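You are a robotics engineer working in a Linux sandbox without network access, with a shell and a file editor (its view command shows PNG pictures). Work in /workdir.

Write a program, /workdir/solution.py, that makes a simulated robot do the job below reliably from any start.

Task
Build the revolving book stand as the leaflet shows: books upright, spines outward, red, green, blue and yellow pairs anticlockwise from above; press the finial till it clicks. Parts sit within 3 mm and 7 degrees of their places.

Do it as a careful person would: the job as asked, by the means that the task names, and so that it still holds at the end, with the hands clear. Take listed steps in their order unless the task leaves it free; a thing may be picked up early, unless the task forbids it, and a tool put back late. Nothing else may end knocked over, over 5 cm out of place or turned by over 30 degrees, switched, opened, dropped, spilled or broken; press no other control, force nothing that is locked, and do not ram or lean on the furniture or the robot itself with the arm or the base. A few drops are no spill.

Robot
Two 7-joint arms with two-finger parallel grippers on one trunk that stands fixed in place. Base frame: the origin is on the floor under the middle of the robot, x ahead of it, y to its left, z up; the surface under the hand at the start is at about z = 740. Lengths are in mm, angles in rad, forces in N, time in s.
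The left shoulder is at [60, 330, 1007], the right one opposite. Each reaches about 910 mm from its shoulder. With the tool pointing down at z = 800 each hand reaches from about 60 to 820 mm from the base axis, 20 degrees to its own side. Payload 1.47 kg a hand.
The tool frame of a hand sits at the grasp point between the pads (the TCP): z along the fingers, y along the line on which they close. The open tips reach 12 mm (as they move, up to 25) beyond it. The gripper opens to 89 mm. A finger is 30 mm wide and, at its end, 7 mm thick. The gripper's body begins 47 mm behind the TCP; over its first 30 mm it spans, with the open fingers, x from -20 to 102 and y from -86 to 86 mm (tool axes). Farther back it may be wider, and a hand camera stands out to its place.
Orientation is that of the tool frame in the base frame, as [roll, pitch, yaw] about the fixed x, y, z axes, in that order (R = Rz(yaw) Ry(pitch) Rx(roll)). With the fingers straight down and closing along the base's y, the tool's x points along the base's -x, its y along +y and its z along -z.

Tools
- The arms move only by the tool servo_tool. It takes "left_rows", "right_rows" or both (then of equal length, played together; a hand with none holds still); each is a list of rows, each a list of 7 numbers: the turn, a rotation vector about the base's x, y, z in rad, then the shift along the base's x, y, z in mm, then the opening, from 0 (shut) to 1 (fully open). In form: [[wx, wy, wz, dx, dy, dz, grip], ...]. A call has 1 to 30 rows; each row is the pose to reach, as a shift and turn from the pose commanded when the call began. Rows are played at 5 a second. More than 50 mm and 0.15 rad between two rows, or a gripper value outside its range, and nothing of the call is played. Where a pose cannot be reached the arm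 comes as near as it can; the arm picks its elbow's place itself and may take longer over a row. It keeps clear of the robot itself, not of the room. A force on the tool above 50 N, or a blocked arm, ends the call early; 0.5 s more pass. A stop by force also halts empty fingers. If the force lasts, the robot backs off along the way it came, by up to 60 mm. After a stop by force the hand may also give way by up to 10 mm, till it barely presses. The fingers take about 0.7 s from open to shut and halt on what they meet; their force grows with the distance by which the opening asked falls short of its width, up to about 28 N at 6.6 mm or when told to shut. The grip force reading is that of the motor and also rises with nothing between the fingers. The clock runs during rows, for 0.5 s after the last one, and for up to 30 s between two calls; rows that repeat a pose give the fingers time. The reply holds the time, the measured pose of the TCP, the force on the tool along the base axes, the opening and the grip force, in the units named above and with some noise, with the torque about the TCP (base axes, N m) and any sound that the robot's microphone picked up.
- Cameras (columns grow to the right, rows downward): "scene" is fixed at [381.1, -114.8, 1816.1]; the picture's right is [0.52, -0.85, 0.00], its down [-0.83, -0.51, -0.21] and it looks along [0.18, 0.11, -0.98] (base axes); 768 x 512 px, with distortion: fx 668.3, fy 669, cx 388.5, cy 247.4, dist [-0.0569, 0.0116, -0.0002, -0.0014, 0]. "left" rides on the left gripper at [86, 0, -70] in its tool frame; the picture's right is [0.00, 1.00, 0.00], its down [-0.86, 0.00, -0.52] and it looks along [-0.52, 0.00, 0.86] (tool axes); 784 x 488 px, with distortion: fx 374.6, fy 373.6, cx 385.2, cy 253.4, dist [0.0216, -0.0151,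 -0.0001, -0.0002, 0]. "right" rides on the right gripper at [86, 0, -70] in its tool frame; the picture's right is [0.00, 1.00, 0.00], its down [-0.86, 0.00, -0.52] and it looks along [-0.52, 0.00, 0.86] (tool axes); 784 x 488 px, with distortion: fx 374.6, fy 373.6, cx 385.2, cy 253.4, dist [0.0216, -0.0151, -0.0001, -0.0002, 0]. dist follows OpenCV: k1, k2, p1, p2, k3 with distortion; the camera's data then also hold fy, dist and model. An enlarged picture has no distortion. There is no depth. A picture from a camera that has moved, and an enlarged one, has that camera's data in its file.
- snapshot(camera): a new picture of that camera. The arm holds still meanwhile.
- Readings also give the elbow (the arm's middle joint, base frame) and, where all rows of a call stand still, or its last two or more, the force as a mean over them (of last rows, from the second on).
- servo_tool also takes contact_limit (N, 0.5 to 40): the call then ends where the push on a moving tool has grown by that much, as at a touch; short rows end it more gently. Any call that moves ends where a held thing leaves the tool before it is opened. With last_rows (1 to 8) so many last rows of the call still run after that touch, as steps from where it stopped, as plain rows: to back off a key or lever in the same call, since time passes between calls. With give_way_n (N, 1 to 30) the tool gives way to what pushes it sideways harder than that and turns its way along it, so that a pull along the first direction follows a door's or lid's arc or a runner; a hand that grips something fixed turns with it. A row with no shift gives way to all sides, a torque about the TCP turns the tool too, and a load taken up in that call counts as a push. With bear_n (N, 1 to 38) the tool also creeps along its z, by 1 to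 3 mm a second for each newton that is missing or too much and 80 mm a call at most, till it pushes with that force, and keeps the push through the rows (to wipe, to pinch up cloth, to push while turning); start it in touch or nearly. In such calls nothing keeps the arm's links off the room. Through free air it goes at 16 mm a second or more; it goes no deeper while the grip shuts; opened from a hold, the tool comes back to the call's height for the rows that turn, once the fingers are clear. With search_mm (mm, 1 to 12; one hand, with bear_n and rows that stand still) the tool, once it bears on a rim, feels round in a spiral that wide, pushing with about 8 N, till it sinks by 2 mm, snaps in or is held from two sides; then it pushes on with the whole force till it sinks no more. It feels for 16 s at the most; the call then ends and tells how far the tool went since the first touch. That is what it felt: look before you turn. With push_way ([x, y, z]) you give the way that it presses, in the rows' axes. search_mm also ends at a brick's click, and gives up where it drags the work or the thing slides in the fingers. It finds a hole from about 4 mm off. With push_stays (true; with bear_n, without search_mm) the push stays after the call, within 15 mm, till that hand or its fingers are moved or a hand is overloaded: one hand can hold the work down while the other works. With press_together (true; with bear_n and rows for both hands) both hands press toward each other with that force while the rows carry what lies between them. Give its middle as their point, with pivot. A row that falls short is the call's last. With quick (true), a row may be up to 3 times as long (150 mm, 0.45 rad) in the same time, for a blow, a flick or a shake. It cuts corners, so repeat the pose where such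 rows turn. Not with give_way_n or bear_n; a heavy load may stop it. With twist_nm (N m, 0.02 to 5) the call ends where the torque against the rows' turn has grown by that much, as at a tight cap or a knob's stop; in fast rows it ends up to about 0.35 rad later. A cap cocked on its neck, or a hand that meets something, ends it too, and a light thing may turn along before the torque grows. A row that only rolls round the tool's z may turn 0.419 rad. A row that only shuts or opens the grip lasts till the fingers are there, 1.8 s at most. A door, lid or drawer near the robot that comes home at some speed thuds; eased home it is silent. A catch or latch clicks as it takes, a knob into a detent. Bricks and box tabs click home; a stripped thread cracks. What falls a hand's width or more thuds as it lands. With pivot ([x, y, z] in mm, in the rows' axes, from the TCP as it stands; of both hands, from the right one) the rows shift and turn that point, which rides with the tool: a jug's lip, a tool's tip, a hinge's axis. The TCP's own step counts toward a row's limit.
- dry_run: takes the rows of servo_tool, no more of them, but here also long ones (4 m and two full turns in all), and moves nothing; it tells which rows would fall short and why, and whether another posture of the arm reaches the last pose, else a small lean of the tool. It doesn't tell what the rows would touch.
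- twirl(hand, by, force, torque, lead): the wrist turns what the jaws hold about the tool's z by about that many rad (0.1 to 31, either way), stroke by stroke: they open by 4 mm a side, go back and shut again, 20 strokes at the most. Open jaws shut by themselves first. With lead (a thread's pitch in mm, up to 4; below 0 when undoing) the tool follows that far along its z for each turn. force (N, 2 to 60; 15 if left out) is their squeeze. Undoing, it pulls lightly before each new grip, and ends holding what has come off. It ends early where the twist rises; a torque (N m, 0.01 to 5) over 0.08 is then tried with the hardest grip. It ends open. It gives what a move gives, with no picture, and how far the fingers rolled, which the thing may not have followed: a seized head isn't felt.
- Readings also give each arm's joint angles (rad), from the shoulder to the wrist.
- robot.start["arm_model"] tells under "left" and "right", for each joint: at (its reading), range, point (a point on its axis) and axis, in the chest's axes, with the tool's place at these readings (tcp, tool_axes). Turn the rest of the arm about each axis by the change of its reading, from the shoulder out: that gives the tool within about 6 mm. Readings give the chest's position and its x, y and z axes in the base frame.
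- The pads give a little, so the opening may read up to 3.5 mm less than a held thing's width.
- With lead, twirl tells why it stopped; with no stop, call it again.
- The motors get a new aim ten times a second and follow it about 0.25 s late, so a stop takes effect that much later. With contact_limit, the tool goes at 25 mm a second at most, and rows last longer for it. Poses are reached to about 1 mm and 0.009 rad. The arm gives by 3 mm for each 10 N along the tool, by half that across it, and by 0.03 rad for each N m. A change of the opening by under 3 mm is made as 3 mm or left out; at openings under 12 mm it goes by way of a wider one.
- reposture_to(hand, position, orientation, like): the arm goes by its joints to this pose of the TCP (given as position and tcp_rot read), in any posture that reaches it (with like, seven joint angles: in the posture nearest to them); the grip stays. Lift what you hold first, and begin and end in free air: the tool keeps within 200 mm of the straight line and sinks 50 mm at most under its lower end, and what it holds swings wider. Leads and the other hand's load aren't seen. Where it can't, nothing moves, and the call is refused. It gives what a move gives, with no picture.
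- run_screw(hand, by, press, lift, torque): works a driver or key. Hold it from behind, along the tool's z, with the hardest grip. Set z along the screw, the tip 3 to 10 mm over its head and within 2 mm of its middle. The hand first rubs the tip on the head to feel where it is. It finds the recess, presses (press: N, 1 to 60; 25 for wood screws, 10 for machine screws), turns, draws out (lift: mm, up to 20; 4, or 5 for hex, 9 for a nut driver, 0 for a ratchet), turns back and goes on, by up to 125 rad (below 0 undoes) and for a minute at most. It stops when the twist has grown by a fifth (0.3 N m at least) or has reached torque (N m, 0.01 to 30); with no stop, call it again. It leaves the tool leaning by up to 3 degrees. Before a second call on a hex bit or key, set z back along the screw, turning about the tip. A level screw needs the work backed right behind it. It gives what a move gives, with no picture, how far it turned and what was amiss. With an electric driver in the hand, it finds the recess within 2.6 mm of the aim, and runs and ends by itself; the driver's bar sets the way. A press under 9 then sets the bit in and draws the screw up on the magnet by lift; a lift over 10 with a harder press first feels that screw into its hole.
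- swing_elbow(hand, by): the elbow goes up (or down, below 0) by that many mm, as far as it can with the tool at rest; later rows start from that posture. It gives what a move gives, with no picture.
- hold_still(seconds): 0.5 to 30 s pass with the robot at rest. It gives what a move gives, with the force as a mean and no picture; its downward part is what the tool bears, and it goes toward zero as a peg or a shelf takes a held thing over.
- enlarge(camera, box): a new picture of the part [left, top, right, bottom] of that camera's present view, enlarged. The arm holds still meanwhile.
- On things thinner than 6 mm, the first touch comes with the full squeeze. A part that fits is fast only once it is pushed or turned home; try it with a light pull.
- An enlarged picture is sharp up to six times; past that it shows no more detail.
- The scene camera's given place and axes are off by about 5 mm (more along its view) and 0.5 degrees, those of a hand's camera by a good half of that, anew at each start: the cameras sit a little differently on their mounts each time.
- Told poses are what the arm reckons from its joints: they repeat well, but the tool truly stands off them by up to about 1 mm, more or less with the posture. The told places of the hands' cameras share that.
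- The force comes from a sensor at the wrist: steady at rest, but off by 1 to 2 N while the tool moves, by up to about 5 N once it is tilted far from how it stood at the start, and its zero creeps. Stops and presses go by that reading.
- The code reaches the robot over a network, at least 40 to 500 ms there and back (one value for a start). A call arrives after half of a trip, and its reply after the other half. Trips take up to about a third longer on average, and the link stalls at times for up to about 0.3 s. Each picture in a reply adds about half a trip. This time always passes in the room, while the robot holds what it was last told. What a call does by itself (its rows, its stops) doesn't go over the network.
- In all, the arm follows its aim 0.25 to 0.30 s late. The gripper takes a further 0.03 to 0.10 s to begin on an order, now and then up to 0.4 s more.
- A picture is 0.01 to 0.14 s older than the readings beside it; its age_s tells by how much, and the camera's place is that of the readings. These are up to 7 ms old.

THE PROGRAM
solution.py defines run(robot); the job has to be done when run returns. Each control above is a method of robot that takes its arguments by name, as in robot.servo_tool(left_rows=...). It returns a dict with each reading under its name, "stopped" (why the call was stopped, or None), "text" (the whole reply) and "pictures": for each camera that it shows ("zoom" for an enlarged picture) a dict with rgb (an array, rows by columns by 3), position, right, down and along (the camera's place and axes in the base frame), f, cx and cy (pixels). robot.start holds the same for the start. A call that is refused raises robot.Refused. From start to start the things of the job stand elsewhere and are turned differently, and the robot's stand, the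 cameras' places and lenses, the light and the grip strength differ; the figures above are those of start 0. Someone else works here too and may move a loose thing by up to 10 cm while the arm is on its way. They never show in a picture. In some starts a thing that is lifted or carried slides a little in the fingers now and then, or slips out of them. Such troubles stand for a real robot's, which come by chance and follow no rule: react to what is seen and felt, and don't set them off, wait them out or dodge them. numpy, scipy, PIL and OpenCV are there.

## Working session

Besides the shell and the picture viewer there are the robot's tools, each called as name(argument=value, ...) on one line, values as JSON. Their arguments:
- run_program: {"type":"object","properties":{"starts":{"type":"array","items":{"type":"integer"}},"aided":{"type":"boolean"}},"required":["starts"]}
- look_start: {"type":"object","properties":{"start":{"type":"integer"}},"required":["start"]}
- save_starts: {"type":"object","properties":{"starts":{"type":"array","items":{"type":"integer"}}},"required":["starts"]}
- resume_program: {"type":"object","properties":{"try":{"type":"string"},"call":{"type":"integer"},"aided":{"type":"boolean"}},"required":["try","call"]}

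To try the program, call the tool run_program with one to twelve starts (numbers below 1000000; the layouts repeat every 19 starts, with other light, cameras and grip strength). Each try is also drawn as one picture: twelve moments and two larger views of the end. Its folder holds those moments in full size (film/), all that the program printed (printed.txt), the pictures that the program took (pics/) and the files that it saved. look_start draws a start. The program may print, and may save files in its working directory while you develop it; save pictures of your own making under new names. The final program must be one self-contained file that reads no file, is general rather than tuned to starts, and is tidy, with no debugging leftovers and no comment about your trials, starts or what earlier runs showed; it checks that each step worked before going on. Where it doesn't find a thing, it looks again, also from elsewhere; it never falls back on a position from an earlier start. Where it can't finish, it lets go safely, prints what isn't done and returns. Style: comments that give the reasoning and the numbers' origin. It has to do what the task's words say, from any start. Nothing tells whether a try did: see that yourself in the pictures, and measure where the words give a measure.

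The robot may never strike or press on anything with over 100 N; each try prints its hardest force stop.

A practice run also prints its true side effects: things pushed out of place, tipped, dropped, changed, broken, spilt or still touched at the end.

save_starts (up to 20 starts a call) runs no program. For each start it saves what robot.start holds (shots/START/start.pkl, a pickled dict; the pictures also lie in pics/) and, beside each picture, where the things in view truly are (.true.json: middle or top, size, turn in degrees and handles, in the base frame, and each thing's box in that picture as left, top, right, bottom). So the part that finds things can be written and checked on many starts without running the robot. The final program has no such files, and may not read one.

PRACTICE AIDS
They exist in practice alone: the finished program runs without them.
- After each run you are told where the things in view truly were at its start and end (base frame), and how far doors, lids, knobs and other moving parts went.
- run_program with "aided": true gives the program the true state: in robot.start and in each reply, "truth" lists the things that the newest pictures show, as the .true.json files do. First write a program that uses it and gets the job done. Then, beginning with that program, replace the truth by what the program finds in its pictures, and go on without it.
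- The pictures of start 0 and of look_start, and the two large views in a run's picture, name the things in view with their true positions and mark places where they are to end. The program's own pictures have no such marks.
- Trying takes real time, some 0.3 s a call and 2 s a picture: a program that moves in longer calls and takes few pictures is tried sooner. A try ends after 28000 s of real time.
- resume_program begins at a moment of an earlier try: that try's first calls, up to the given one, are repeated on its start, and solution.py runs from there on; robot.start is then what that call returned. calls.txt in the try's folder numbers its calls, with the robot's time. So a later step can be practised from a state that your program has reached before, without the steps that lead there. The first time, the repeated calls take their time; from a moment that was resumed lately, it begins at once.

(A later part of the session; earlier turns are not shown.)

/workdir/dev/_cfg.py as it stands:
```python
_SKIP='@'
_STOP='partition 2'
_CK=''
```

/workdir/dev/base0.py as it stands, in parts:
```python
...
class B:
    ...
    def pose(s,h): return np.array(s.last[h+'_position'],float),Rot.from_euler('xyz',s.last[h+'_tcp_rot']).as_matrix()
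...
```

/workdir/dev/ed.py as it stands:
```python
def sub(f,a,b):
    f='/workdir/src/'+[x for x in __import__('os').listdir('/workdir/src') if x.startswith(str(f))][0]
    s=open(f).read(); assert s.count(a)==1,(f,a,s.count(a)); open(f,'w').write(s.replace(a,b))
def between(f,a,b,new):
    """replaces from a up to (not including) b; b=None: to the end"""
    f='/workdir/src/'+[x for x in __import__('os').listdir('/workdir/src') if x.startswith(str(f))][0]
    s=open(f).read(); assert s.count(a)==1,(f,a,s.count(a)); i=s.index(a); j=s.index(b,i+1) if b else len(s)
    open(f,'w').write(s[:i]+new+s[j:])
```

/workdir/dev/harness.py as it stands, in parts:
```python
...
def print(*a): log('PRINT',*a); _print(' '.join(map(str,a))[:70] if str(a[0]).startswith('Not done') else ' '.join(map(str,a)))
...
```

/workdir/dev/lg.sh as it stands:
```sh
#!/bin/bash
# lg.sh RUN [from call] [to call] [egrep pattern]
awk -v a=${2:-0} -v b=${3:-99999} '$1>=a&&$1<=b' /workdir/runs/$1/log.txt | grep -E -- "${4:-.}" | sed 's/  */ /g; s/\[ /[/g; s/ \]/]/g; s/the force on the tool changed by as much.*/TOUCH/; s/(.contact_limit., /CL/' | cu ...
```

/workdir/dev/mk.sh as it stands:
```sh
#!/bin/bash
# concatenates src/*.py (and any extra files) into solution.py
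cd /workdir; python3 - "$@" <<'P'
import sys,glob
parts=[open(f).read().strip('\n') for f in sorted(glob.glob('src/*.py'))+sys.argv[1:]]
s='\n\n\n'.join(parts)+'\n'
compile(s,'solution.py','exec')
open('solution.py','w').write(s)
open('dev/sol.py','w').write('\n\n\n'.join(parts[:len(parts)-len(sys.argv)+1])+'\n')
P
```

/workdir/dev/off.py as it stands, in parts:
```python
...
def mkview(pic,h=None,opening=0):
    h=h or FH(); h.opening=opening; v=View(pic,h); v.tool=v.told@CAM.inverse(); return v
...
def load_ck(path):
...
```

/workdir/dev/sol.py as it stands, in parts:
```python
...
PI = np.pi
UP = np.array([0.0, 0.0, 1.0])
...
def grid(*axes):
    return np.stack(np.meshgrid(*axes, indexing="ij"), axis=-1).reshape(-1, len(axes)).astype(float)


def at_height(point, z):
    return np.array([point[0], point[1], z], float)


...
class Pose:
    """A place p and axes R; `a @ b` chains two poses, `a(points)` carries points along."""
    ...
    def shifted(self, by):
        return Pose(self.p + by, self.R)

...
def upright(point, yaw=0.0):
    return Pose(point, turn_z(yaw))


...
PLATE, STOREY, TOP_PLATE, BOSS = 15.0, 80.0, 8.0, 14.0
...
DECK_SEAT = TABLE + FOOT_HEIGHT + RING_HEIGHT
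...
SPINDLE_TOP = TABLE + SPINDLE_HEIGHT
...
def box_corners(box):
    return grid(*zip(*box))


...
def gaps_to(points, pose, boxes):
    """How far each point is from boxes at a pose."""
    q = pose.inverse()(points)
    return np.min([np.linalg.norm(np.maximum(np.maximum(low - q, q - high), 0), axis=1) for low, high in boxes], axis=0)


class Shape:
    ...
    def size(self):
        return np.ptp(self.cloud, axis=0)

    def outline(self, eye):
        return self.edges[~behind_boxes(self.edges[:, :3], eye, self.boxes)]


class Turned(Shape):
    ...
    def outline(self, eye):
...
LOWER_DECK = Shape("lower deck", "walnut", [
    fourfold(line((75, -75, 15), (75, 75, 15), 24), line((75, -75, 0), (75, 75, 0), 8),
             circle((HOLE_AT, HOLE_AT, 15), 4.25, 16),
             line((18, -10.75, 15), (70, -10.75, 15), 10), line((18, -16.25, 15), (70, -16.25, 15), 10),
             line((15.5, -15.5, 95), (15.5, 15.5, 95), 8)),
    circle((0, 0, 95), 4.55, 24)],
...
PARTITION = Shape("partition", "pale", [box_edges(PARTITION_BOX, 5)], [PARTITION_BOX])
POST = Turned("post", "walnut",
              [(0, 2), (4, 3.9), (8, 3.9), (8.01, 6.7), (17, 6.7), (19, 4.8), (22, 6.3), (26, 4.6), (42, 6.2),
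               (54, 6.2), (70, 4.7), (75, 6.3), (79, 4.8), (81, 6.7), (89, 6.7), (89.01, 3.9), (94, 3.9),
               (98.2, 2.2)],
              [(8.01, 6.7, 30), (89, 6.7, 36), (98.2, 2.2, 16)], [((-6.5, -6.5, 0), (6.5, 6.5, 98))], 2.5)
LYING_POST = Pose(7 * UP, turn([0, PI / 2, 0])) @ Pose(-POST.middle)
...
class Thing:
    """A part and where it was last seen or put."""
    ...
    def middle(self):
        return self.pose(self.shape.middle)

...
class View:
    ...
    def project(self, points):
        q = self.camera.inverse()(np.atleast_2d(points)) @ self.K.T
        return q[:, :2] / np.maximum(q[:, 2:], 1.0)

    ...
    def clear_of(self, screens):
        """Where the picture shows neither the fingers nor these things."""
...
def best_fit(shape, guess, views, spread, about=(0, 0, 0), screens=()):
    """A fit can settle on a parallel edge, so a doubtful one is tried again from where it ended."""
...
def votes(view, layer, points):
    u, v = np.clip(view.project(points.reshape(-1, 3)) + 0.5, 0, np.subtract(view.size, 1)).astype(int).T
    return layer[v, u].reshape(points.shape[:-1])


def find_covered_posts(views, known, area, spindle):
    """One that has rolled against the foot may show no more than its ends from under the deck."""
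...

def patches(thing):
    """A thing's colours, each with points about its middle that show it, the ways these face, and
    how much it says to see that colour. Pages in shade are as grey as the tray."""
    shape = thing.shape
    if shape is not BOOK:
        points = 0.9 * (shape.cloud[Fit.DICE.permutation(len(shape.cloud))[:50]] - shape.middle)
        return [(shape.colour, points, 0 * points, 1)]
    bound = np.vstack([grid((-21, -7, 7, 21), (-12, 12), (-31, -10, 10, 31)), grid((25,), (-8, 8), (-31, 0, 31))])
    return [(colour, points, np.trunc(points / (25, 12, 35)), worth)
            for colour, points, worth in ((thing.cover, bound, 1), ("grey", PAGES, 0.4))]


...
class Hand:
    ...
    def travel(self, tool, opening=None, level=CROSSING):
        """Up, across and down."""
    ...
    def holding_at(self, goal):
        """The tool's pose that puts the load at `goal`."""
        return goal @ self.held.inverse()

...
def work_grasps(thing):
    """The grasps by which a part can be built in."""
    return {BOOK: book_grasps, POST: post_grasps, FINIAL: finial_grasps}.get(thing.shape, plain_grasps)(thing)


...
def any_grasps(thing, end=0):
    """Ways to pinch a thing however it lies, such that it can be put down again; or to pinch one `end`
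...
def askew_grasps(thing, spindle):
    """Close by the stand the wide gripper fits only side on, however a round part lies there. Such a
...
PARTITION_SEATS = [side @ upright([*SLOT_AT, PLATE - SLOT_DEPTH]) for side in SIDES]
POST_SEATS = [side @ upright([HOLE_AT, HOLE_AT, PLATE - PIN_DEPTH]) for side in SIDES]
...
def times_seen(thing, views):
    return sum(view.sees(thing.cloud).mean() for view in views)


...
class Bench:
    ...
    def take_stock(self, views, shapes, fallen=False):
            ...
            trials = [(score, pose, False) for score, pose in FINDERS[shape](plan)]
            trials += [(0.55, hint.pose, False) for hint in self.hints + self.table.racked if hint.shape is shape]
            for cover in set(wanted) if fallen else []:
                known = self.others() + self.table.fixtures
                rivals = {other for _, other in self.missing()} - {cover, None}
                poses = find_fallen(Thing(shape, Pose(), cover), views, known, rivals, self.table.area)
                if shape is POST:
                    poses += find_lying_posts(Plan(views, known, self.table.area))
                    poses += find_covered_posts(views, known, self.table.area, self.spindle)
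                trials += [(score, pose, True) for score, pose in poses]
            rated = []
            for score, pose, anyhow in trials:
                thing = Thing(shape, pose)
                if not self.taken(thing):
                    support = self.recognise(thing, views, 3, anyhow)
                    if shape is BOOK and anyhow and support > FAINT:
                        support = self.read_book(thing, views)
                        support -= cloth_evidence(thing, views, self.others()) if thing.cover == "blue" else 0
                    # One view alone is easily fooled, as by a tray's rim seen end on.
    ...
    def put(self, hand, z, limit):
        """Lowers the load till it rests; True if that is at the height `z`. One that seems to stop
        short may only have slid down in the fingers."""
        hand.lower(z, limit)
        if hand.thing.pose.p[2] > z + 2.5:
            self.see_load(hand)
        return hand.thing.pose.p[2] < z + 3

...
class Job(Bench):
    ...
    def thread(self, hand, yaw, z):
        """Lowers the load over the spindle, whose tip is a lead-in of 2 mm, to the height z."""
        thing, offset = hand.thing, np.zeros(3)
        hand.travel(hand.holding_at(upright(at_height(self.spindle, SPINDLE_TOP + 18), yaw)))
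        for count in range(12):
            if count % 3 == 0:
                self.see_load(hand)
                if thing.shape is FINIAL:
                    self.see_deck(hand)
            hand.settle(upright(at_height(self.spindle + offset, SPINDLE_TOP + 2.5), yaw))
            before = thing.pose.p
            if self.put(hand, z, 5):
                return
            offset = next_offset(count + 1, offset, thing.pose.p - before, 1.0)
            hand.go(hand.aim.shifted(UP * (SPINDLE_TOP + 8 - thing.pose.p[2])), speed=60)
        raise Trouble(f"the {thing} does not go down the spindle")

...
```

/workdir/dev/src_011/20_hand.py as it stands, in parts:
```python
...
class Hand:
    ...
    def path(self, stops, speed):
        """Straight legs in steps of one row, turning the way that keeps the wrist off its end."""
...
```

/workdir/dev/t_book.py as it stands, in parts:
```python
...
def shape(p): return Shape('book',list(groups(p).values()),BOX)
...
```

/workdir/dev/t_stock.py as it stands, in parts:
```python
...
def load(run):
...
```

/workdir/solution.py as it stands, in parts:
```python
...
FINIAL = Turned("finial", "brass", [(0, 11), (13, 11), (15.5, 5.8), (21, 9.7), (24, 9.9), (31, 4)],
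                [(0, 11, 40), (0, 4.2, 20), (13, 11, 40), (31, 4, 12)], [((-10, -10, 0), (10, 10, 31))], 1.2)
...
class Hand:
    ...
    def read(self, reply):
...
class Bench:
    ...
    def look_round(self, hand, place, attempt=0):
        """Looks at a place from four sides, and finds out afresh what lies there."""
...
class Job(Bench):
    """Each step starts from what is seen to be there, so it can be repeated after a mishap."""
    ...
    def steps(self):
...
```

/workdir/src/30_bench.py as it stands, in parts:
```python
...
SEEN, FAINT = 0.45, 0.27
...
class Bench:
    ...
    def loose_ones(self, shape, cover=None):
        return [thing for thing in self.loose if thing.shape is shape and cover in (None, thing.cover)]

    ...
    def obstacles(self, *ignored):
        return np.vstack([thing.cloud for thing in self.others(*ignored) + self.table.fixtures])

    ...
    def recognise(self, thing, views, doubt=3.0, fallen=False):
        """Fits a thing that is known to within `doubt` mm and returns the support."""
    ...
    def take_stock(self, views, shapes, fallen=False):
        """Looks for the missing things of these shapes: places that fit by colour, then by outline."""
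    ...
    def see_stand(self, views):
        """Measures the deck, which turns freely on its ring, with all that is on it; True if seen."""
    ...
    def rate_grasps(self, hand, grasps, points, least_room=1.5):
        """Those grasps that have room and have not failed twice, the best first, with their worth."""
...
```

```bash
cd /workdir && sed -n 117,121p src/12_shapes.py && python3 - <<'E'
import sys; sys.path.insert(0,'dev')
from ed import sub
sub('16', '''def patches(thing):
''', '''def find_posts_on(deck, views, known):
    """One that lies on the lower deck is walnut on walnut, but its turnings roughen the smooth plate."""
    plate, hub = deck.shape.boxes
    upstanding = [(deck.pose, [hub])] + [(thing.pose, thing.shape.boxes) for thing in known if thing.seat]
    poses = [deck.pose @ upright([x, y, PLATE], yaw) @ LYING_POST
             for x, y, yaw in grid(*[np.arange(-68, 69, 4)] * 2, np.arange(30) * PI / 30)]
    points = np.array([pose(np.linspace(0, 98, 25)[:, None] * UP) for pose in poses])
    gaps = np.min([gaps_to(points.reshape(-1, 3), *solid) for solid in upstanding], axis=0).reshape(-1, 25)
    fitting, cast = np.flatnonzero(gaps.min(1) > 1.5), []
    for view in views:
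        bare = np.zeros(view.size[::-1], np.uint8)
        corners = deck.pose(box_corners(plate) * (0.95, 0.95, 0) + PLATE * UP)
        cv2.fillConvexPoly(bare, cv2.convexHull(view.project(corners).astype(np.int32)), 1)
        cv2.fillConvexPoly(bare, cv2.convexHull(view.project(deck.pose(box_corners(hub))).astype(np.int32)), 0)
        # The plate's brightness changes by under 1 % from pixel to pixel, a post's by 5 % or more.
        rough = cv2.GaussianBlur(np.hypot(*np.gradient(np.log(view.smooth.sum(2) + 30))), (0, 0), 3)
        layer = np.clip(rough / 0.025 - 1, -1, 1) * bare * view.clear_of([thing for thing in known if thing.seat])
        cast.append(votes(view, np.pad(layer[1:-1, 1:-1], 1), points[fitting]))
    scores = np.hstack(cast).sum(1) / ((np.hstack(cast) != 0).sum(1) + 20)
    return [(0.3 + 0.5 * scores[k], poses[fitting[k]]) for k in scores.argsort()[-6:] if scores[k] > 0.3]


def patches(thing):
''')
sub('30', '''                    poses += find_covered_posts(views, known, self.table.area, self.spindle)
''', '''                    poses += find_covered_posts(views, known, self.table.area, self.spindle)
                    poses += find_posts_on(self.deck, views, known) if self.deck else []
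''')
sub('40', '''        thing, offset = hand.thing, np.zeros(3)
        hand.travel(hand.holding_at(upright(at_height(self.spindle, SPINDLE_TOP + 18), yaw)))
''', '''        thing, offset, tip = hand.thing, np.zeros(3), -np.inf
        hand.travel(hand.holding_at(upright(at_height(self.spindle, SPINDLE_TOP + 18), yaw)))
''')
sub('40', '''            if self.put(hand, z, 5):
                return
            offset''', '''            # A miss rests on the tip, so the way down from there holds even if the load's height is misjudged.
            if self.put(hand, z, 5) or tip - thing.pose.p[2] > SPINDLE_TOP - z - 2:
                return
            tip = max(tip, thing.pose.p[2])
            offset''')
E
dev/mk.sh; cat dev/sol.py | head -5; cat > dev/t_ondeck.py <<'E'
from off import *
import json
from PIL import Image
def V(run,n,op=88):
    f=glob.glob(f'/workdir/runs/{run}/pics/{n}_*.json')[0]; j=json.load(open(f)); j['rgb']=np.array(Image.open(f[:-5]+'.png').convert('RGB'))
    return mkview(j,None,op)
deck=Thing(LOWER_DECK,upright([521,-71,DECK_SEAT],np.radians(2)))
known=[deck]
for s in PARTITION_SEATS: t=Thing(PARTITION,deck.pose@s); t.seat=s; known.append(t)
for s in POST_SEATS:
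    t=Thing(POST,deck.pose@s); t.seat=s
    if not(t.middle[0]<500 and t.middle[1]<-71): known.append(t)
print([t.middle for t in known])
ims=[]
for ns in ((596,598,600,602),(606,610,612,615),(636,638,640,642)):
    views=[V('077_start250',n,88 if n not in(606,610,612,615) else 0) for n in ns]
    for v in views:   # stand in for the calibration
        f=best_fit(LOWER_DECK,deck.pose,[v],np.array([3,3,.1,0,0,.02]),(0,0,0),known[1:])
        if f.support>.4: v.told=v.told.shifted(deck.pose.p-f.pose.p)
    t=time.time(); R=find_posts_on(deck,views,known); print(ns,round(time.time()-t,1),'s')
    for sc,p in R:
        g=Thing(POST,p); spread=np.sqrt(np.square([[3,3,3],[.1,.1,.1]])@p.R**2).ravel(); spread[5]=0
        f=best_fit(POST,p,views,spread,POST.middle,known); h=Thing(POST,f.pose)
        sunk=sum((gaps_to(h.cloud,o.pose,o.shape.boxes)==0).mean() for o in known)
        print('  %.2f'%sc,g.middle,'sup %.2f'%f.support,h.middle,f.pose.R[:,2],'seen %.1f sunk %.2f'%(times_seen(h,views),sunk))
E
cd dev && python3 t_ondeck.py
```

```text
             line((18, -10.75, 15), (70, -10.75, 15), 10), line((18, -16.25, 15), (70, -16.25, 15), 10),
             line((15.5, -15.5, 95), (15.5, 15.5, 95), 8)),
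    circle((0, 0, 95), 4.55, 24)],
    [((-75, -75, 0), (75, 75, 15)), ((-15.5, -15.5, 15), (15.5, 15.5, 95))])
TOP_DECK = Shape("top deck", "walnut", [
"""Builds the revolving book stand in the leaflet's order: foot, bearing ring, lower deck, partitions,
posts, books, top deck, finial. The right arm fits the posts and books, the left arm all the rest.

The hand cameras find the parts by colour and measure them by fitting models of their edges. Holes
and slots leave under a millimetre of play, far less than the cameras' places are told to. So each
[array([521. , -71. , 813.5]), array([565.44, -82.96, 816.45]), array([532.96, -26.56, 816.45]), array([476.56, -59.04, 816.45]), array([ 509.04, -115.44,  816.45]), array([583.69,  -3.77, 822.  ]), array([453.77,  -8.31, 822.  ]), array([ 588.23, -133.69,  822.  ])]
(596, 598, 600, 602) 1.0 s
  0.68 [ 478.56 -116.51  788.  ] sup 0.37 [ 474.75 -112.56  785.75] [0.36 0.92 0.16] seen 4.0 sunk 0.18
  0.68 [ 474.7  -120.65  788.  ] sup 0.39 [ 471.17 -117.59  786.78] [0.45 0.89 0.  ] seen 4.0 sunk 0.04
  0.68 [ 474.7  -120.65  788.  ] sup 0.38 [ 471.36 -117.74  787.1 ] [ 0.45  0.89 -0.  ] seen 4.0 sunk 0.04
  0.68 [ 482.28 -108.37  788.  ] sup 0.61 [ 478.37 -104.46  787.  ] [ 0.44  0.9  -0.01] seen 4.0 sunk 0.08
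  0.68 [ 474.56 -116.65  788.  ] sup 0.38 [ 473.14 -114.91  785.6 ] [ 0.48  0.87 -0.1 ] seen 4.0 sunk 0.20
  0.68 [ 478.42 -112.51  788.  ] sup 0.35 [ 473.8  -112.48  787.55] [0.48 0.87 0.08] seen 4.0 sunk 0.07
(606, 610, 612, 615) 1.0 s
  0.64 [ 474.56 -116.65  788.  ] sup 0.37 [ 472.73 -113.28  788.61] [0.39 0.92 0.03] seen 2.8 sunk 0.01
  0.64 [ 470.71 -120.79  788.  ] sup 0.32 [ 466.82 -125.23  787.42] [0.41 0.91 0.12] seen 2.9 sunk 0.03
  0.64 [ 474.43 -112.65  788.  ] sup 0.33 [ 471.51 -116.09  786.57] [ 0.46  0.89 -0.05] seen 2.8 sunk 0.10
  0.64 [ 478.56 -116.51  788.  ] sup 0.33 [ 478.66 -115.88  790.24] [0.45 0.89 0.06] seen 2.7 sunk 0.00
  0.64 [ 474.56 -116.65  788.  ] sup 0.41 [ 472.75 -113.31  788.26] [0.38 0.92 0.04] seen 2.8 sunk 0.02
  0.64 [ 478.42 -112.51  788.  ] sup 0.39 [ 477.75 -115.55  786.56] [ 0.42  0.91 -0.01] seen 2.7 sunk 0.08
(636, 638, 640, 642) 1.0 s
  0.68 [ 474.7  -120.65  788.  ] sup 0.36 [ 470.67 -117.37  787.78] [ 0.45  0.89 -0.  ] seen 4.0 sunk 0.01
  0.68 [ 482.28 -108.37  788.  ] sup 0.57 [ 477.9  -104.5   788.49] [ 0.44  0.9  -0.02] seen 4.0 sunk 0.02
  0.68 [ 478.56 -116.51  788.  ] sup 0.35 [ 472.67 -114.33  787.75] [ 0.45  0.89 -0.06] seen 4.0 sunk 0.05
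  0.68 [ 474.56 -116.65  788.  ] sup 0.36 [ 473.38 -112.12  787.8 ] [0.46 0.88 0.12] seen 4.0 sunk 0.10
  0.68 [ 470.71 -120.79  788.  ] sup 0.36 [ 470.69 -117.38  787.77] [ 0.45  0.89 -0.  ] seen 4.0 sunk 0.01
  0.68 [ 478.42 -112.51  788.  ] sup 0.41 [ 474.12 -109.72  785.83] [ 0.5   0.86 -0.06] seen 4.0 sunk 0.18
```

```bash
cd /workdir && python3 - <<'E'
import sys; sys.path.insert(0,'dev')
from ed import sub
sub('16', '''    return [(0.3 + 0.5 * scores[k], poses[fitting[k]]) for k in scores.argsort()[-6:] if scores[k] > 0.3]
''', '''    # How far along its line it lies is left to the outline.
    return [(0.25 + 0.5 * scores[k], poses[fitting[k]] @ Pose(along * UP))
            for k in scores.argsort()[-2:] if scores[k] > 0.4 for along in range(-24, 25, 6)]
''')
E
dev/mk.sh; cat >> dev/t_ondeck.py <<'E'
    # false positives: the post's own bay is screened off
    t=Thing(POST,upright([478,-105,DECK_SEAT+PLATE],np.radians(64))@LYING_POST); t.seat=Pose()
    print('   without:',[(round(s,2),Thing(POST,p).middle) for s,p in find_posts_on(deck,views,known+[t])][4::9])
E
cd dev && python3 t_ondeck.py | awk '/sup 0\.[5-9]/||!/sup/'; cd ..; ls runs/073_start250 | head -20; cat dev/go.sh; cat dev/ck.py | head -70; ls -t runs/*/ck_*.pkl | head -3
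```

```text
[array([521. , -71. , 813.5]), array([565.44, -82.96, 816.45]), array([532.96, -26.56, 816.45]), array([476.56, -59.04, 816.45]), array([ 509.04, -115.44,  816.45]), array([583.69,  -3.77, 822.  ]), array([453.77,  -8.31, 822.  ]), array([ 588.23, -133.69,  822.  ])]
(596, 598, 600, 602) 1.1 s
  0.63 [ 481.28 -106.7   788.  ] sup 0.60 [ 478.34 -104.38  787.15] [ 0.45  0.9  -0.01] seen 4.0 sunk 0.07
  0.63 [ 484.63 -101.73  788.  ] sup 0.62 [ 478.42 -104.5   786.81] [ 0.44  0.9  -0.01] seen 4.0 sunk 0.08
  0.63 [ 481.24 -107.21  788.  ] sup 0.63 [ 478.4  -104.49  786.86] [ 0.44  0.9  -0.01] seen 4.0 sunk 0.08
  0.63 [ 484.06 -101.92  788.  ] sup 0.63 [ 478.41 -104.49  786.83] [ 0.44  0.9  -0.01] seen 4.0 sunk 0.08
   without: []
(606, 610, 612, 615) 1.0 s
   without: [(np.float64(0.5), array([ 479.12, -132.5 ,  788.  ])), (np.float64(0.52), array([ 475.26, -136.64,  788.  ]))]
(636, 638, 640, 642) 1.0 s
  0.63 [ 482.28 -108.37  788.  ] sup 0.56 [ 478.04 -104.5   787.75] [ 0.45  0.89 -0.02] seen 4.0 sunk 0.02
  0.63 [ 484.53 -102.81  788.  ] sup 0.55 [ 478.08 -104.48  787.63] [ 0.45  0.89 -0.02] seen 4.0 sunk 0.03
  0.63 [ 481.24 -107.21  788.  ] sup 0.50 [ 478.24 -104.4   789.48] [0.45 0.89 0.04] seen 4.0 sunk 0.01
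  0.63 [ 484.06 -101.92  788.  ] sup 0.56 [ 478.06 -104.47  787.65] [ 0.45  0.89 -0.02] seen 4.0 sunk 0.03
   without: []
calls.txt
ck_0.pkl
ck_101.pkl
ck_179.pkl
ck_211.pkl
ck_47.pkl
ck_70.pkl
dump.pkl
film
film.png
log.txt
pics
printed.txt
solution.py
#!/bin/bash
# go.sh [stop step name] [checkpoint file] : builds the logging version
cd /workdir; python3 - "$@" <<'Q'
import sys,base64,os
a=sys.argv[1:]+['','']
open('dev/_cfg.py','w').write('_SKIP=%r\n_STOP=%r\n_CK=%r\n'%(os.environ.get('SKIP','@'),a[0],base64.b64encode(open(a[1],'rb').read()).decode() if a[1] else ''))
Q
dev/mk.sh dev/_cfg.py dev/harness.py dev/x_model.py dev/drive.py
"""loads a checkpoint offline"""
from off import *
import types,io
m=types.ModuleType('_ck'); sys.modules['_ck']=m
for c in (Job,Hand,View,Pose,Thing,Grasp,Table): setattr(m,c.__name__,c)
def _vset(s,d):
    s.__dict__.update(d); s.rgb=cv2.imdecode(d['rgb'],1); s.smooth=cv2.GaussianBlur(s.rgb.astype(np.float32),(0,0),0.9); s.masks={}
View.__setstate__=_vset
class U(pickle.Unpickler):
    def persistent_load(s,i): return None if i=='robot' else SH[i]
def ck(p): return U(open('/workdir/runs/'+p,'rb')).load()[0]
runs/073_start250/ck_211.pkl
runs/073_start250/ck_179.pkl
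runs/073_start250/ck_101.pkl
```

```bash
cd /workdir && cat dev/drive.py; grep -n "def choose" -A22 src/30_bench.py; grep -n "def rate_grasps" -A16 src/30_bench.py; cat > dev/t_ondeck2.py <<'E'
from off import *
import json
from PIL import Image
J=load_ck('/workdir/runs/073_start250/ck_211.pkl'); J.working=J.right; J.hints=[]; J.doubted=[]; J.tried=[]
def V(run,n,op=88):
    f=glob.glob(f'/workdir/runs/{run}/pics/{n}_*.json')[0]; j=json.load(open(f)); j['rgb']=np.array(Image.open(f[:-5]+'.png').convert('RGB'))
    return mkview(j,J.right,op)
J.loose=[t for t in J.loose if t.shape not in (POST,PARTITION)]
print(J.deck.pose.p,J.deck.pose.yaw)
for s in PARTITION_SEATS: t=Thing(PARTITION,J.deck.pose@s); t.seat=s; J.built.append(t)
for s in POST_SEATS:
    t=Thing(POST,J.deck.pose@s); t.seat=s
    if not(t.middle[0]<500 and t.middle[1]<-71): J.built.append(t)
for ns in ((606,610,612,615),(636,638,640,642),(596,598,600,602)):
    J.loose=[t for t in J.loose if t.shape is not POST]
    views=[V('077_start250',n,88 if n not in(606,610,612,615) else 0) for n in ns]
    print(J.see_stand(views),J.deck.pose.p); t=time.time(); J.take_stock(views,[POST],True)
    for p in J.loose_ones(POST): print(ns,p.middle,p.pose.R[:,2],J.recognise(p,views),time.time()-t)
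pts=J.obstacles(p)
for name,g in (('work',work_grasps(p)),('any',any_grasps(p)),('askew',askew_grasps(p,J.spindle))):
    r=J.rate_grasps(J.right,g,pts); print(name,len(g),len(r),[(round(a,1),b.p,b.R[:,2]) for a,b in r[:2]])
print(SEEN,FAINT)
E
cd dev; python3 t_ondeck2.py; cd ..; awk '$1>=535 && $1<=575 {printf "%s:%.1f:%s  ", $1,$2-p,substr($4,1,3)} {p=$2}' runs/077_start250/calls.txt
```

```text
import re as _re, io as _io, zlib as _zl
_SH={s.name:s for s in (FOOT,RING,LOWER_DECK,TOP_DECK,PARTITION,POST,FINIAL,BOOK,LEAFLET,*TRAYS)}
class _P(_pk.Pickler):
    def persistent_id(s,o):
        if isinstance(o,Shape): return o.name
        if isinstance(o,_Spy): return 'robot'
def _vget(s):
    d=dict(s.__dict__); d.pop('smooth'); d.pop('masks',None); d['rgb']=cv2.imencode('.jpg',s.rgb,[1,95])[1]; return d
def _vset(s,d):
    s.__dict__.update(d); s.rgb=cv2.imdecode(d['rgb'],1); s.smooth=cv2.GaussianBlur(s.rgb.astype(np.float32),(0,0),0.9); s.masks={}
View.__getstate__=_vget; View.__setstate__=_vset
import sys as _sys, types as _ty
_m=_ty.ModuleType('_ck'); _sys.modules['_ck']=_m
for _c in (Job,Hand,View,Pose,Thing,Grasp,Table): _c.__module__='_ck'; setattr(_m,_c.__name__,_c)
def _wrap(cls,name,show):
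    f=getattr(cls,name)
    def g(s,*a,**k):
        r=f(s,*a,**k); log(name.upper(),*show(s,r,*a)); return r
    setattr(cls,name,g)
_wrap(Bench,'restock',lambda s,r,*a:['missing',[(k.name,c) for k,c in s.missing() if k in a[2]],len(s.table.fixtures),'; '.join('%s %s %.0f%s'%(t,t.pose.p.round(),np.degrees(t.pose.yaw),'' if t.stands else ' up %s'%t.pose.R[2]) for t in s.loose[::-1] if t.shape in a[2])])
_pick=Bench.pick
def _pick2(s,h,t):
    g=s.trying
    log('PICK',t,ps(t.pose),'up',t.pose.R[2],'bottom',float(t.bottom),*(['grasp',ps(g),'w',float(g.width),'room',float(h.room(s.obstacles(t),g,g.opening)),'cost',float(g.cost),'set',float(g.set_tilt)] if g else []))
    return _pick(s,h,t)
Bench.pick=_pick2
_wrap(Job,'see_finial',lambda s,r,*a:[float(r)])
_wrap(Bench,'calibrate_on',lambda s,r,h,d:[h.mount.p,np.degrees(turn_vector(h.mount.R))])
_sl=Bench.see_load
def _sl2(s,h):
    was=h.held
    try: _sl(s,h)
    finally: log('SEE_LOAD',h.thing,'n',len(h.trace.edges),'moved',h.held.p-was.p,np.degrees(turn_vector(h.held.R@was.R.T)))
Bench.see_load=_sl2
_wrap(Hand,'lower',lambda s,r,*a:[s.thing,r,s.thing.pose.p,float(a[0])])
_wrap(Hand,'settle',lambda s,r,*a:[ps(a[0].inverse()@s.thing.pose)])
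_wrap(Job,'see_book',lambda s,r,*a:[ps(r)])
_att=Job.attempt
def _attempt(s,name,hand,step):
    if name==_STOP: raise SystemExit
    if _re.search(_SKIP,name): return True
    log('STEP',name)
    tr=s.__dict__.pop('troubles')
    b=_io.BytesIO(); _P(b).dump((s,name,_N[0])); open('ck_%d.pkl'%_N[0],'wb').write(b.getvalue())
    s.troubles=tr
    return _att(s,name,hand,step)
Job.attempt=_attempt
def run(robot):
    robot=_Spy(robot)
    if _CK:
        class U(_pk.Unpickler):
            def persistent_load(s,i): return robot if i=='robot' else _SH[i]
        import base64
        job,first,_N[0]=U(_io.BytesIO(base64.b64decode(_CK))).load()
        job.troubles=Trouble,robot.Refused,ValueError,IndexError,cv2.error
    else: job,first=Job(robot),None
    try:
        steps=list(job.steps()); k=[n for n,_,_ in steps].index(first) if first else 0
        if hasattr(job,'work'): job.work(steps[k:])
        else:
            for st in steps[k:]: job.attempt(*st)
    except SystemExit: pass
    except Trouble as t: print(t)
    except Exception: print(_tb.format_exc()[-700:])
    _dump([job.left,job.right])
_cal=calibrate
def calibrate(*a):
    r=_cal(*a); log('MISFIT',r[1]); return r
Hand.stuck=False
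Bench.site=None
322:    def choose(self, hand, thing, grasps):
323-        """Settles on a grasp; True if it is one of `grasps`, not just one to move the thing by.
324-        One that the arm is said to fall short of is tried only when there is no other."""
325-        points, choices = self.obstacles(thing), []
326-        for kind, least_room in ((grasps, 1.5), (any_grasps, 0.5), (partial(askew_grasps, spindle=self.spindle), 0.5)):
327-            rated = self.rate_grasps(hand, kind(thing), points, least_room)
328-            rated = list(itertools.islice((pair for pair in rated if pair[1].find_way(points)), 20))
329-            if rated:
330-                self.trying = hand.best_of(rated, 20)
331-                if hand.reaches(self.trying):
332-                    return kind is grasps
333-                choices.append((self.trying, kind is grasps))
334-        self.trying, wanted = choices[0] if choices else (None, False)
335-        return wanted
336-
337-    def lost(self, thing):
338-        self.loose.remove(thing)
339-        self.doubted.append(thing.middle)
340-        return Trouble(f"the {thing.shape.name} is not where it was seen")
341-
342-    def sight(self, hand, thing, grasps):
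343-        """Looks closely from beside and then from just above the grasp. Where the two lines of sight
344-        cross is the thing's height. The closer look comes last, as things may be moved meanwhile."""
312:    def rate_grasps(self, hand, grasps, points, least_room=1.5):
313-        """Those grasps that have room and have not failed twice, the best first, with their worth."""
314-        rated = []
315-        for grasp in grasps:
316-            room, tries = hand.room(points, grasp.shifted(UP * grasp.by_touch), grasp.opening), self.failures(grasp, 12)
317-            if room > least_room and tries < 2:
318-                rated.append((min(room, 12) + 4 * min(room, 2.5) - grasp.cost - 6 * tries - hand.strain(grasp)
319-                              - 1.2 * abs(hand.wrist(grasp) - hand.wrist()), grasp))
320-        return sorted(rated, key=lambda pair: -pair[0])
321-
322-    def choose(self, hand, thing, grasps):
323-        """Settles on a grasp; True if it is one of `grasps`, not just one to move the thing by.
324-        One that the arm is said to fall short of is tried only when there is no other."""
325-        points, choices = self.obstacles(thing), []
326-        for kind, least_room in ((grasps, 1.5), (any_grasps, 0.5), (partial(askew_grasps, spindle=self.spindle), 0.5)):
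327-            rated = self.rate_grasps(hand, kind(thing), points, least_room)
328-            rated = list(itertools.islice((pair for pair in rated if pair[1].find_way(points)), 20))
[519.86 -70.69 766.  ] -0.00024463769081570365
True [521.65 -71.07 765.97]
(606, 610, 612, 615) [ 478.49 -104.08  788.09] [0.43 0.9  0.01] 0.5732217573221757 14.50822138786316
True [520.36 -71.17 765.85]
(636, 638, 640, 642) [ 477.64 -105.05  787.48] [ 0.45  0.89 -0.  ] 0.6525198938992043 12.910396337509155
True [520.61 -71.42 765.69]
(596, 598, 600, 602) [ 477.49 -105.03  787.63] [ 0.45  0.89 -0.  ] 0.6762402088772846 12.52227520942688
work 33 12 [(np.float64(-3.8), array([ 458.62, -142.88,  810.85]), array([ 0.3 ,  0.61, -0.73])), (np.float64(-4.1), array([ 458.62, -142.88,  810.56]), array([ 0.3 ,  0.61, -0.73]))]
any 128 3 [(np.float64(-3.8), array([ 470.73, -118.59,  807.8 ]), array([ 0.39,  0.78, -0.5 ])), (np.float64(-5.2), array([ 470.73, -118.59,  807.5 ]), array([ 0.39,  0.78, -0.5 ]))]
askew 534 58 [(np.float64(2.0), array([ 463.21, -133.67,  807.02]), array([ 0.,  0., -1.])), (np.float64(0.6), array([ 442.31, -139.27,  807.5 ]), array([ 0.84,  0.22, -0.5 ]))]
0.45 0.27
535:0.9:ser  536:2.0:ser  537:0.9:ser  538:1.9:ser  539:0.2:enl  540:1.5:ser  541:1.4:ser  542:1.2:ser  543:0.2:enl  544:1.4:ser  545:0.2:enl  546:3.0:ser  547:1.0:swi  548:4.8:rep  549:3.9:ser  550:1.3:swi  551:0.1:sna  552:3.3:ser  553:0.2:sna  554:3.3:ser  555:0.2:sna  556:3.2:ser  557:0.2:sna  558:16.0:ser  559:1.1:swi  560:0.2:sna  561:1.1:swi  562:2.3:ser  563:1.8:swi  564:0.2:sna  565:2.4:ser  566:0.2:sna  567:3.3:ser  568:1.0:swi  569:0.2:sna  570:14.1:swi  571:3.3:ser  572:2.4:ser  573:0.1:sna  574:2.7:ser  575:1.4:swi  
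```

```bash
cd /workdir && dev/mk.sh && cp solution.py keep/solution_078.py && dev/go.sh "red book 1" runs/073_start250/ck_211.pkl && cat >> solution.py <<'E'
_work=Job.work
def _w(J,steps):
    r=J.left.robot.hold_still(seconds=0.5)
    for h in (J.left,J.right):
        h.read(r); h.aim=h.pose; h.asked_opening=h.opening
    J.working=J.right
    J.loose=[t for t in J.loose if t.shape not in (POST,PARTITION,FINIAL)]
    for s in PARTITION_SEATS: t=Thing(PARTITION,J.deck.pose@s); t.seat=s; J.built.append(t)
    for s in POST_SEATS:
        t=Thing(POST,J.deck.pose@s); t.seat=s
        if not(t.middle[0]<500 and t.middle[1]<-71): J.built.append(t)
    J.hints,J.tried,J.doubted=[],[],[]
    J.look_round(J.right,J.right.pose.p,1)
    _work(J,steps[[n for n,_,_ in steps].index("post 4"):])
Job.work=_w
E
grep -n "def built_at" -A3 src/*.py
```

```text
src/30_bench.py:57:    def built_at(self, shape, seat):
src/30_bench.py-58-        return [thing for thing in self.built if thing.shape is shape and norm(thing.seat.p - seat.p) < 12]
src/30_bench.py-59-
src/30_bench.py-60-    def others(self, *things):
```

resume_program(try="077_start250", call=544)

```text
start 250: the program ran to its end; ended at 1035 s after 68 calls; force stops 0; side effects: none; picture: runs/078_start250/film.png
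truly, at the start (base frame, mm): weighted foot middle [517.0, -57.0, 818.0], turned -95.0 degrees; bearing ring middle [605.0, 69.0, 752.0], turned 31.0 degrees; lower deck middle [621.0, 208.0, 795.0], turned -90.0 degrees; top deck middle [452.0, 243.0, 759.0], turned -90.0 degrees; partition middle [405.0, 95.0, 792.0], turned -90.0 degrees; turned post middle [430.0, -241.0, 799.0], turned -90.0 degrees; miniature book middle [574.0, -300.0, 783.0], turned 53.0 degrees; miniature book middle [484.0, -350.0, 783.0], turned -105.0 degrees; partition middle [447.0, 95.0, 792.0], turned -90.0 degrees; turned post middle [430.0, -297.0, 799.0], turned -90.0 degrees; miniature book middle [513.0, -238.0, 783.0], turned -94.0 degrees; miniature book middle [605.0, -412.0, 783.0], turned -86.0 degrees; partition middle [489.0, 95.0, 792.0], turned -90.0 degrees; turned post middle [430.0, -353.0, 799.0], turned -90.0 degrees; miniature book middle [398.0, -480.0, 775.0], turned -14.0 degrees; miniature book middle [605.0, -238.0, 783.0], turned -92.0 degrees
truly, at the end (base frame, mm): weighted foot middle [520.0, -72.0, 818.0], turned -97.0 degrees; bearing ring middle [520.0, -71.0, 762.0], turned 43.0 degrees; lower deck middle [521.0, -71.0, 813.0], turned 91.0 degrees; top deck middle [452.0, 243.0, 759.0], turned -90.0 degrees; partition middle [565.0, -83.0, 816.0], turned 1.0 degrees; turned post middle [457.0, -138.0, 821.0], turned -80.0 degrees; miniature book middle [574.0, -300.0, 783.0], turned 53.0 degrees; miniature book middle [484.0, -350.0, 783.0], turned -105.0 degrees; partition middle [533.0, -27.0, 816.0], turned 91.0 degrees; turned post middle [584.0, -4.0, 821.0], turned -66.0 degrees; miniature book middle [513.0, -238.0, 783.0], turned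 -94.0 degrees; miniature book middle [605.0, -412.0, 783.0], turned -86.0 degrees; partition middle [478.0, -59.0, 815.0], turned 1.0 degrees; turned post middle [587.0, -135.0, 821.0], turned -112.0 degrees; miniature book middle [398.0, -480.0, 775.0], turned -14.0 degrees; miniature book middle [605.0, -238.0, 783.0], turned -92.0 degrees
```

```bash
cd /workdir && dev/mk.sh; r=$(ls runs | tail -1); echo $r; W=190 dev/lg.sh $r 0 99999 'PICK|RESTOCK|LOWER|STEP|attempt' | head -30
```

```text
078_start250
232 947 RESTOCK missing [('finial', None)] 3 post [455. -149. 788.] 63 up [-1. -0. -0.01]; yellow book [468. -291. 748.] 101; blue book [605. -237. 748.] 179; yellow book [547. -479. 741.] -
232 947 STEP post 4
247 988 PICK post [455.82 -149.18 787.7] yaw 64.08 lean [25.92 64.08] up [-1. -0. 0.] bottom 781.00 grasp [458.75 -143.15 810.86] yaw -115.92 lean [17.33 37.81] w 13.40 room 3.04 cost 13.11 
274 1030 LOWER post None [458.76 -137.07 771.87] 772.94
```

```bash
cd /workdir && md5sum solution.py keep/solution_078.py && python3 dev/lint.py | (head -3; tail -1) && awk 'length>120' solution.py | wc -l && python3 -c "import ast;ast.parse(open('solution.py').read())" && tail -8 solution.py && cp -r src keep/src_078
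```

```text
dca811435b4545cfeca1991c10f2c222  solution.py
dca811435b4545cfeca1991c10f2c222  keep/solution_078.py
unused top []
unused methods []
unused attrs set()
0
        if off.p[0] > 3:
            raise Trouble(f"the {book} does not go home")
        return off


def run(robot):
    job = Job(robot)
    job.work(job.steps())
```

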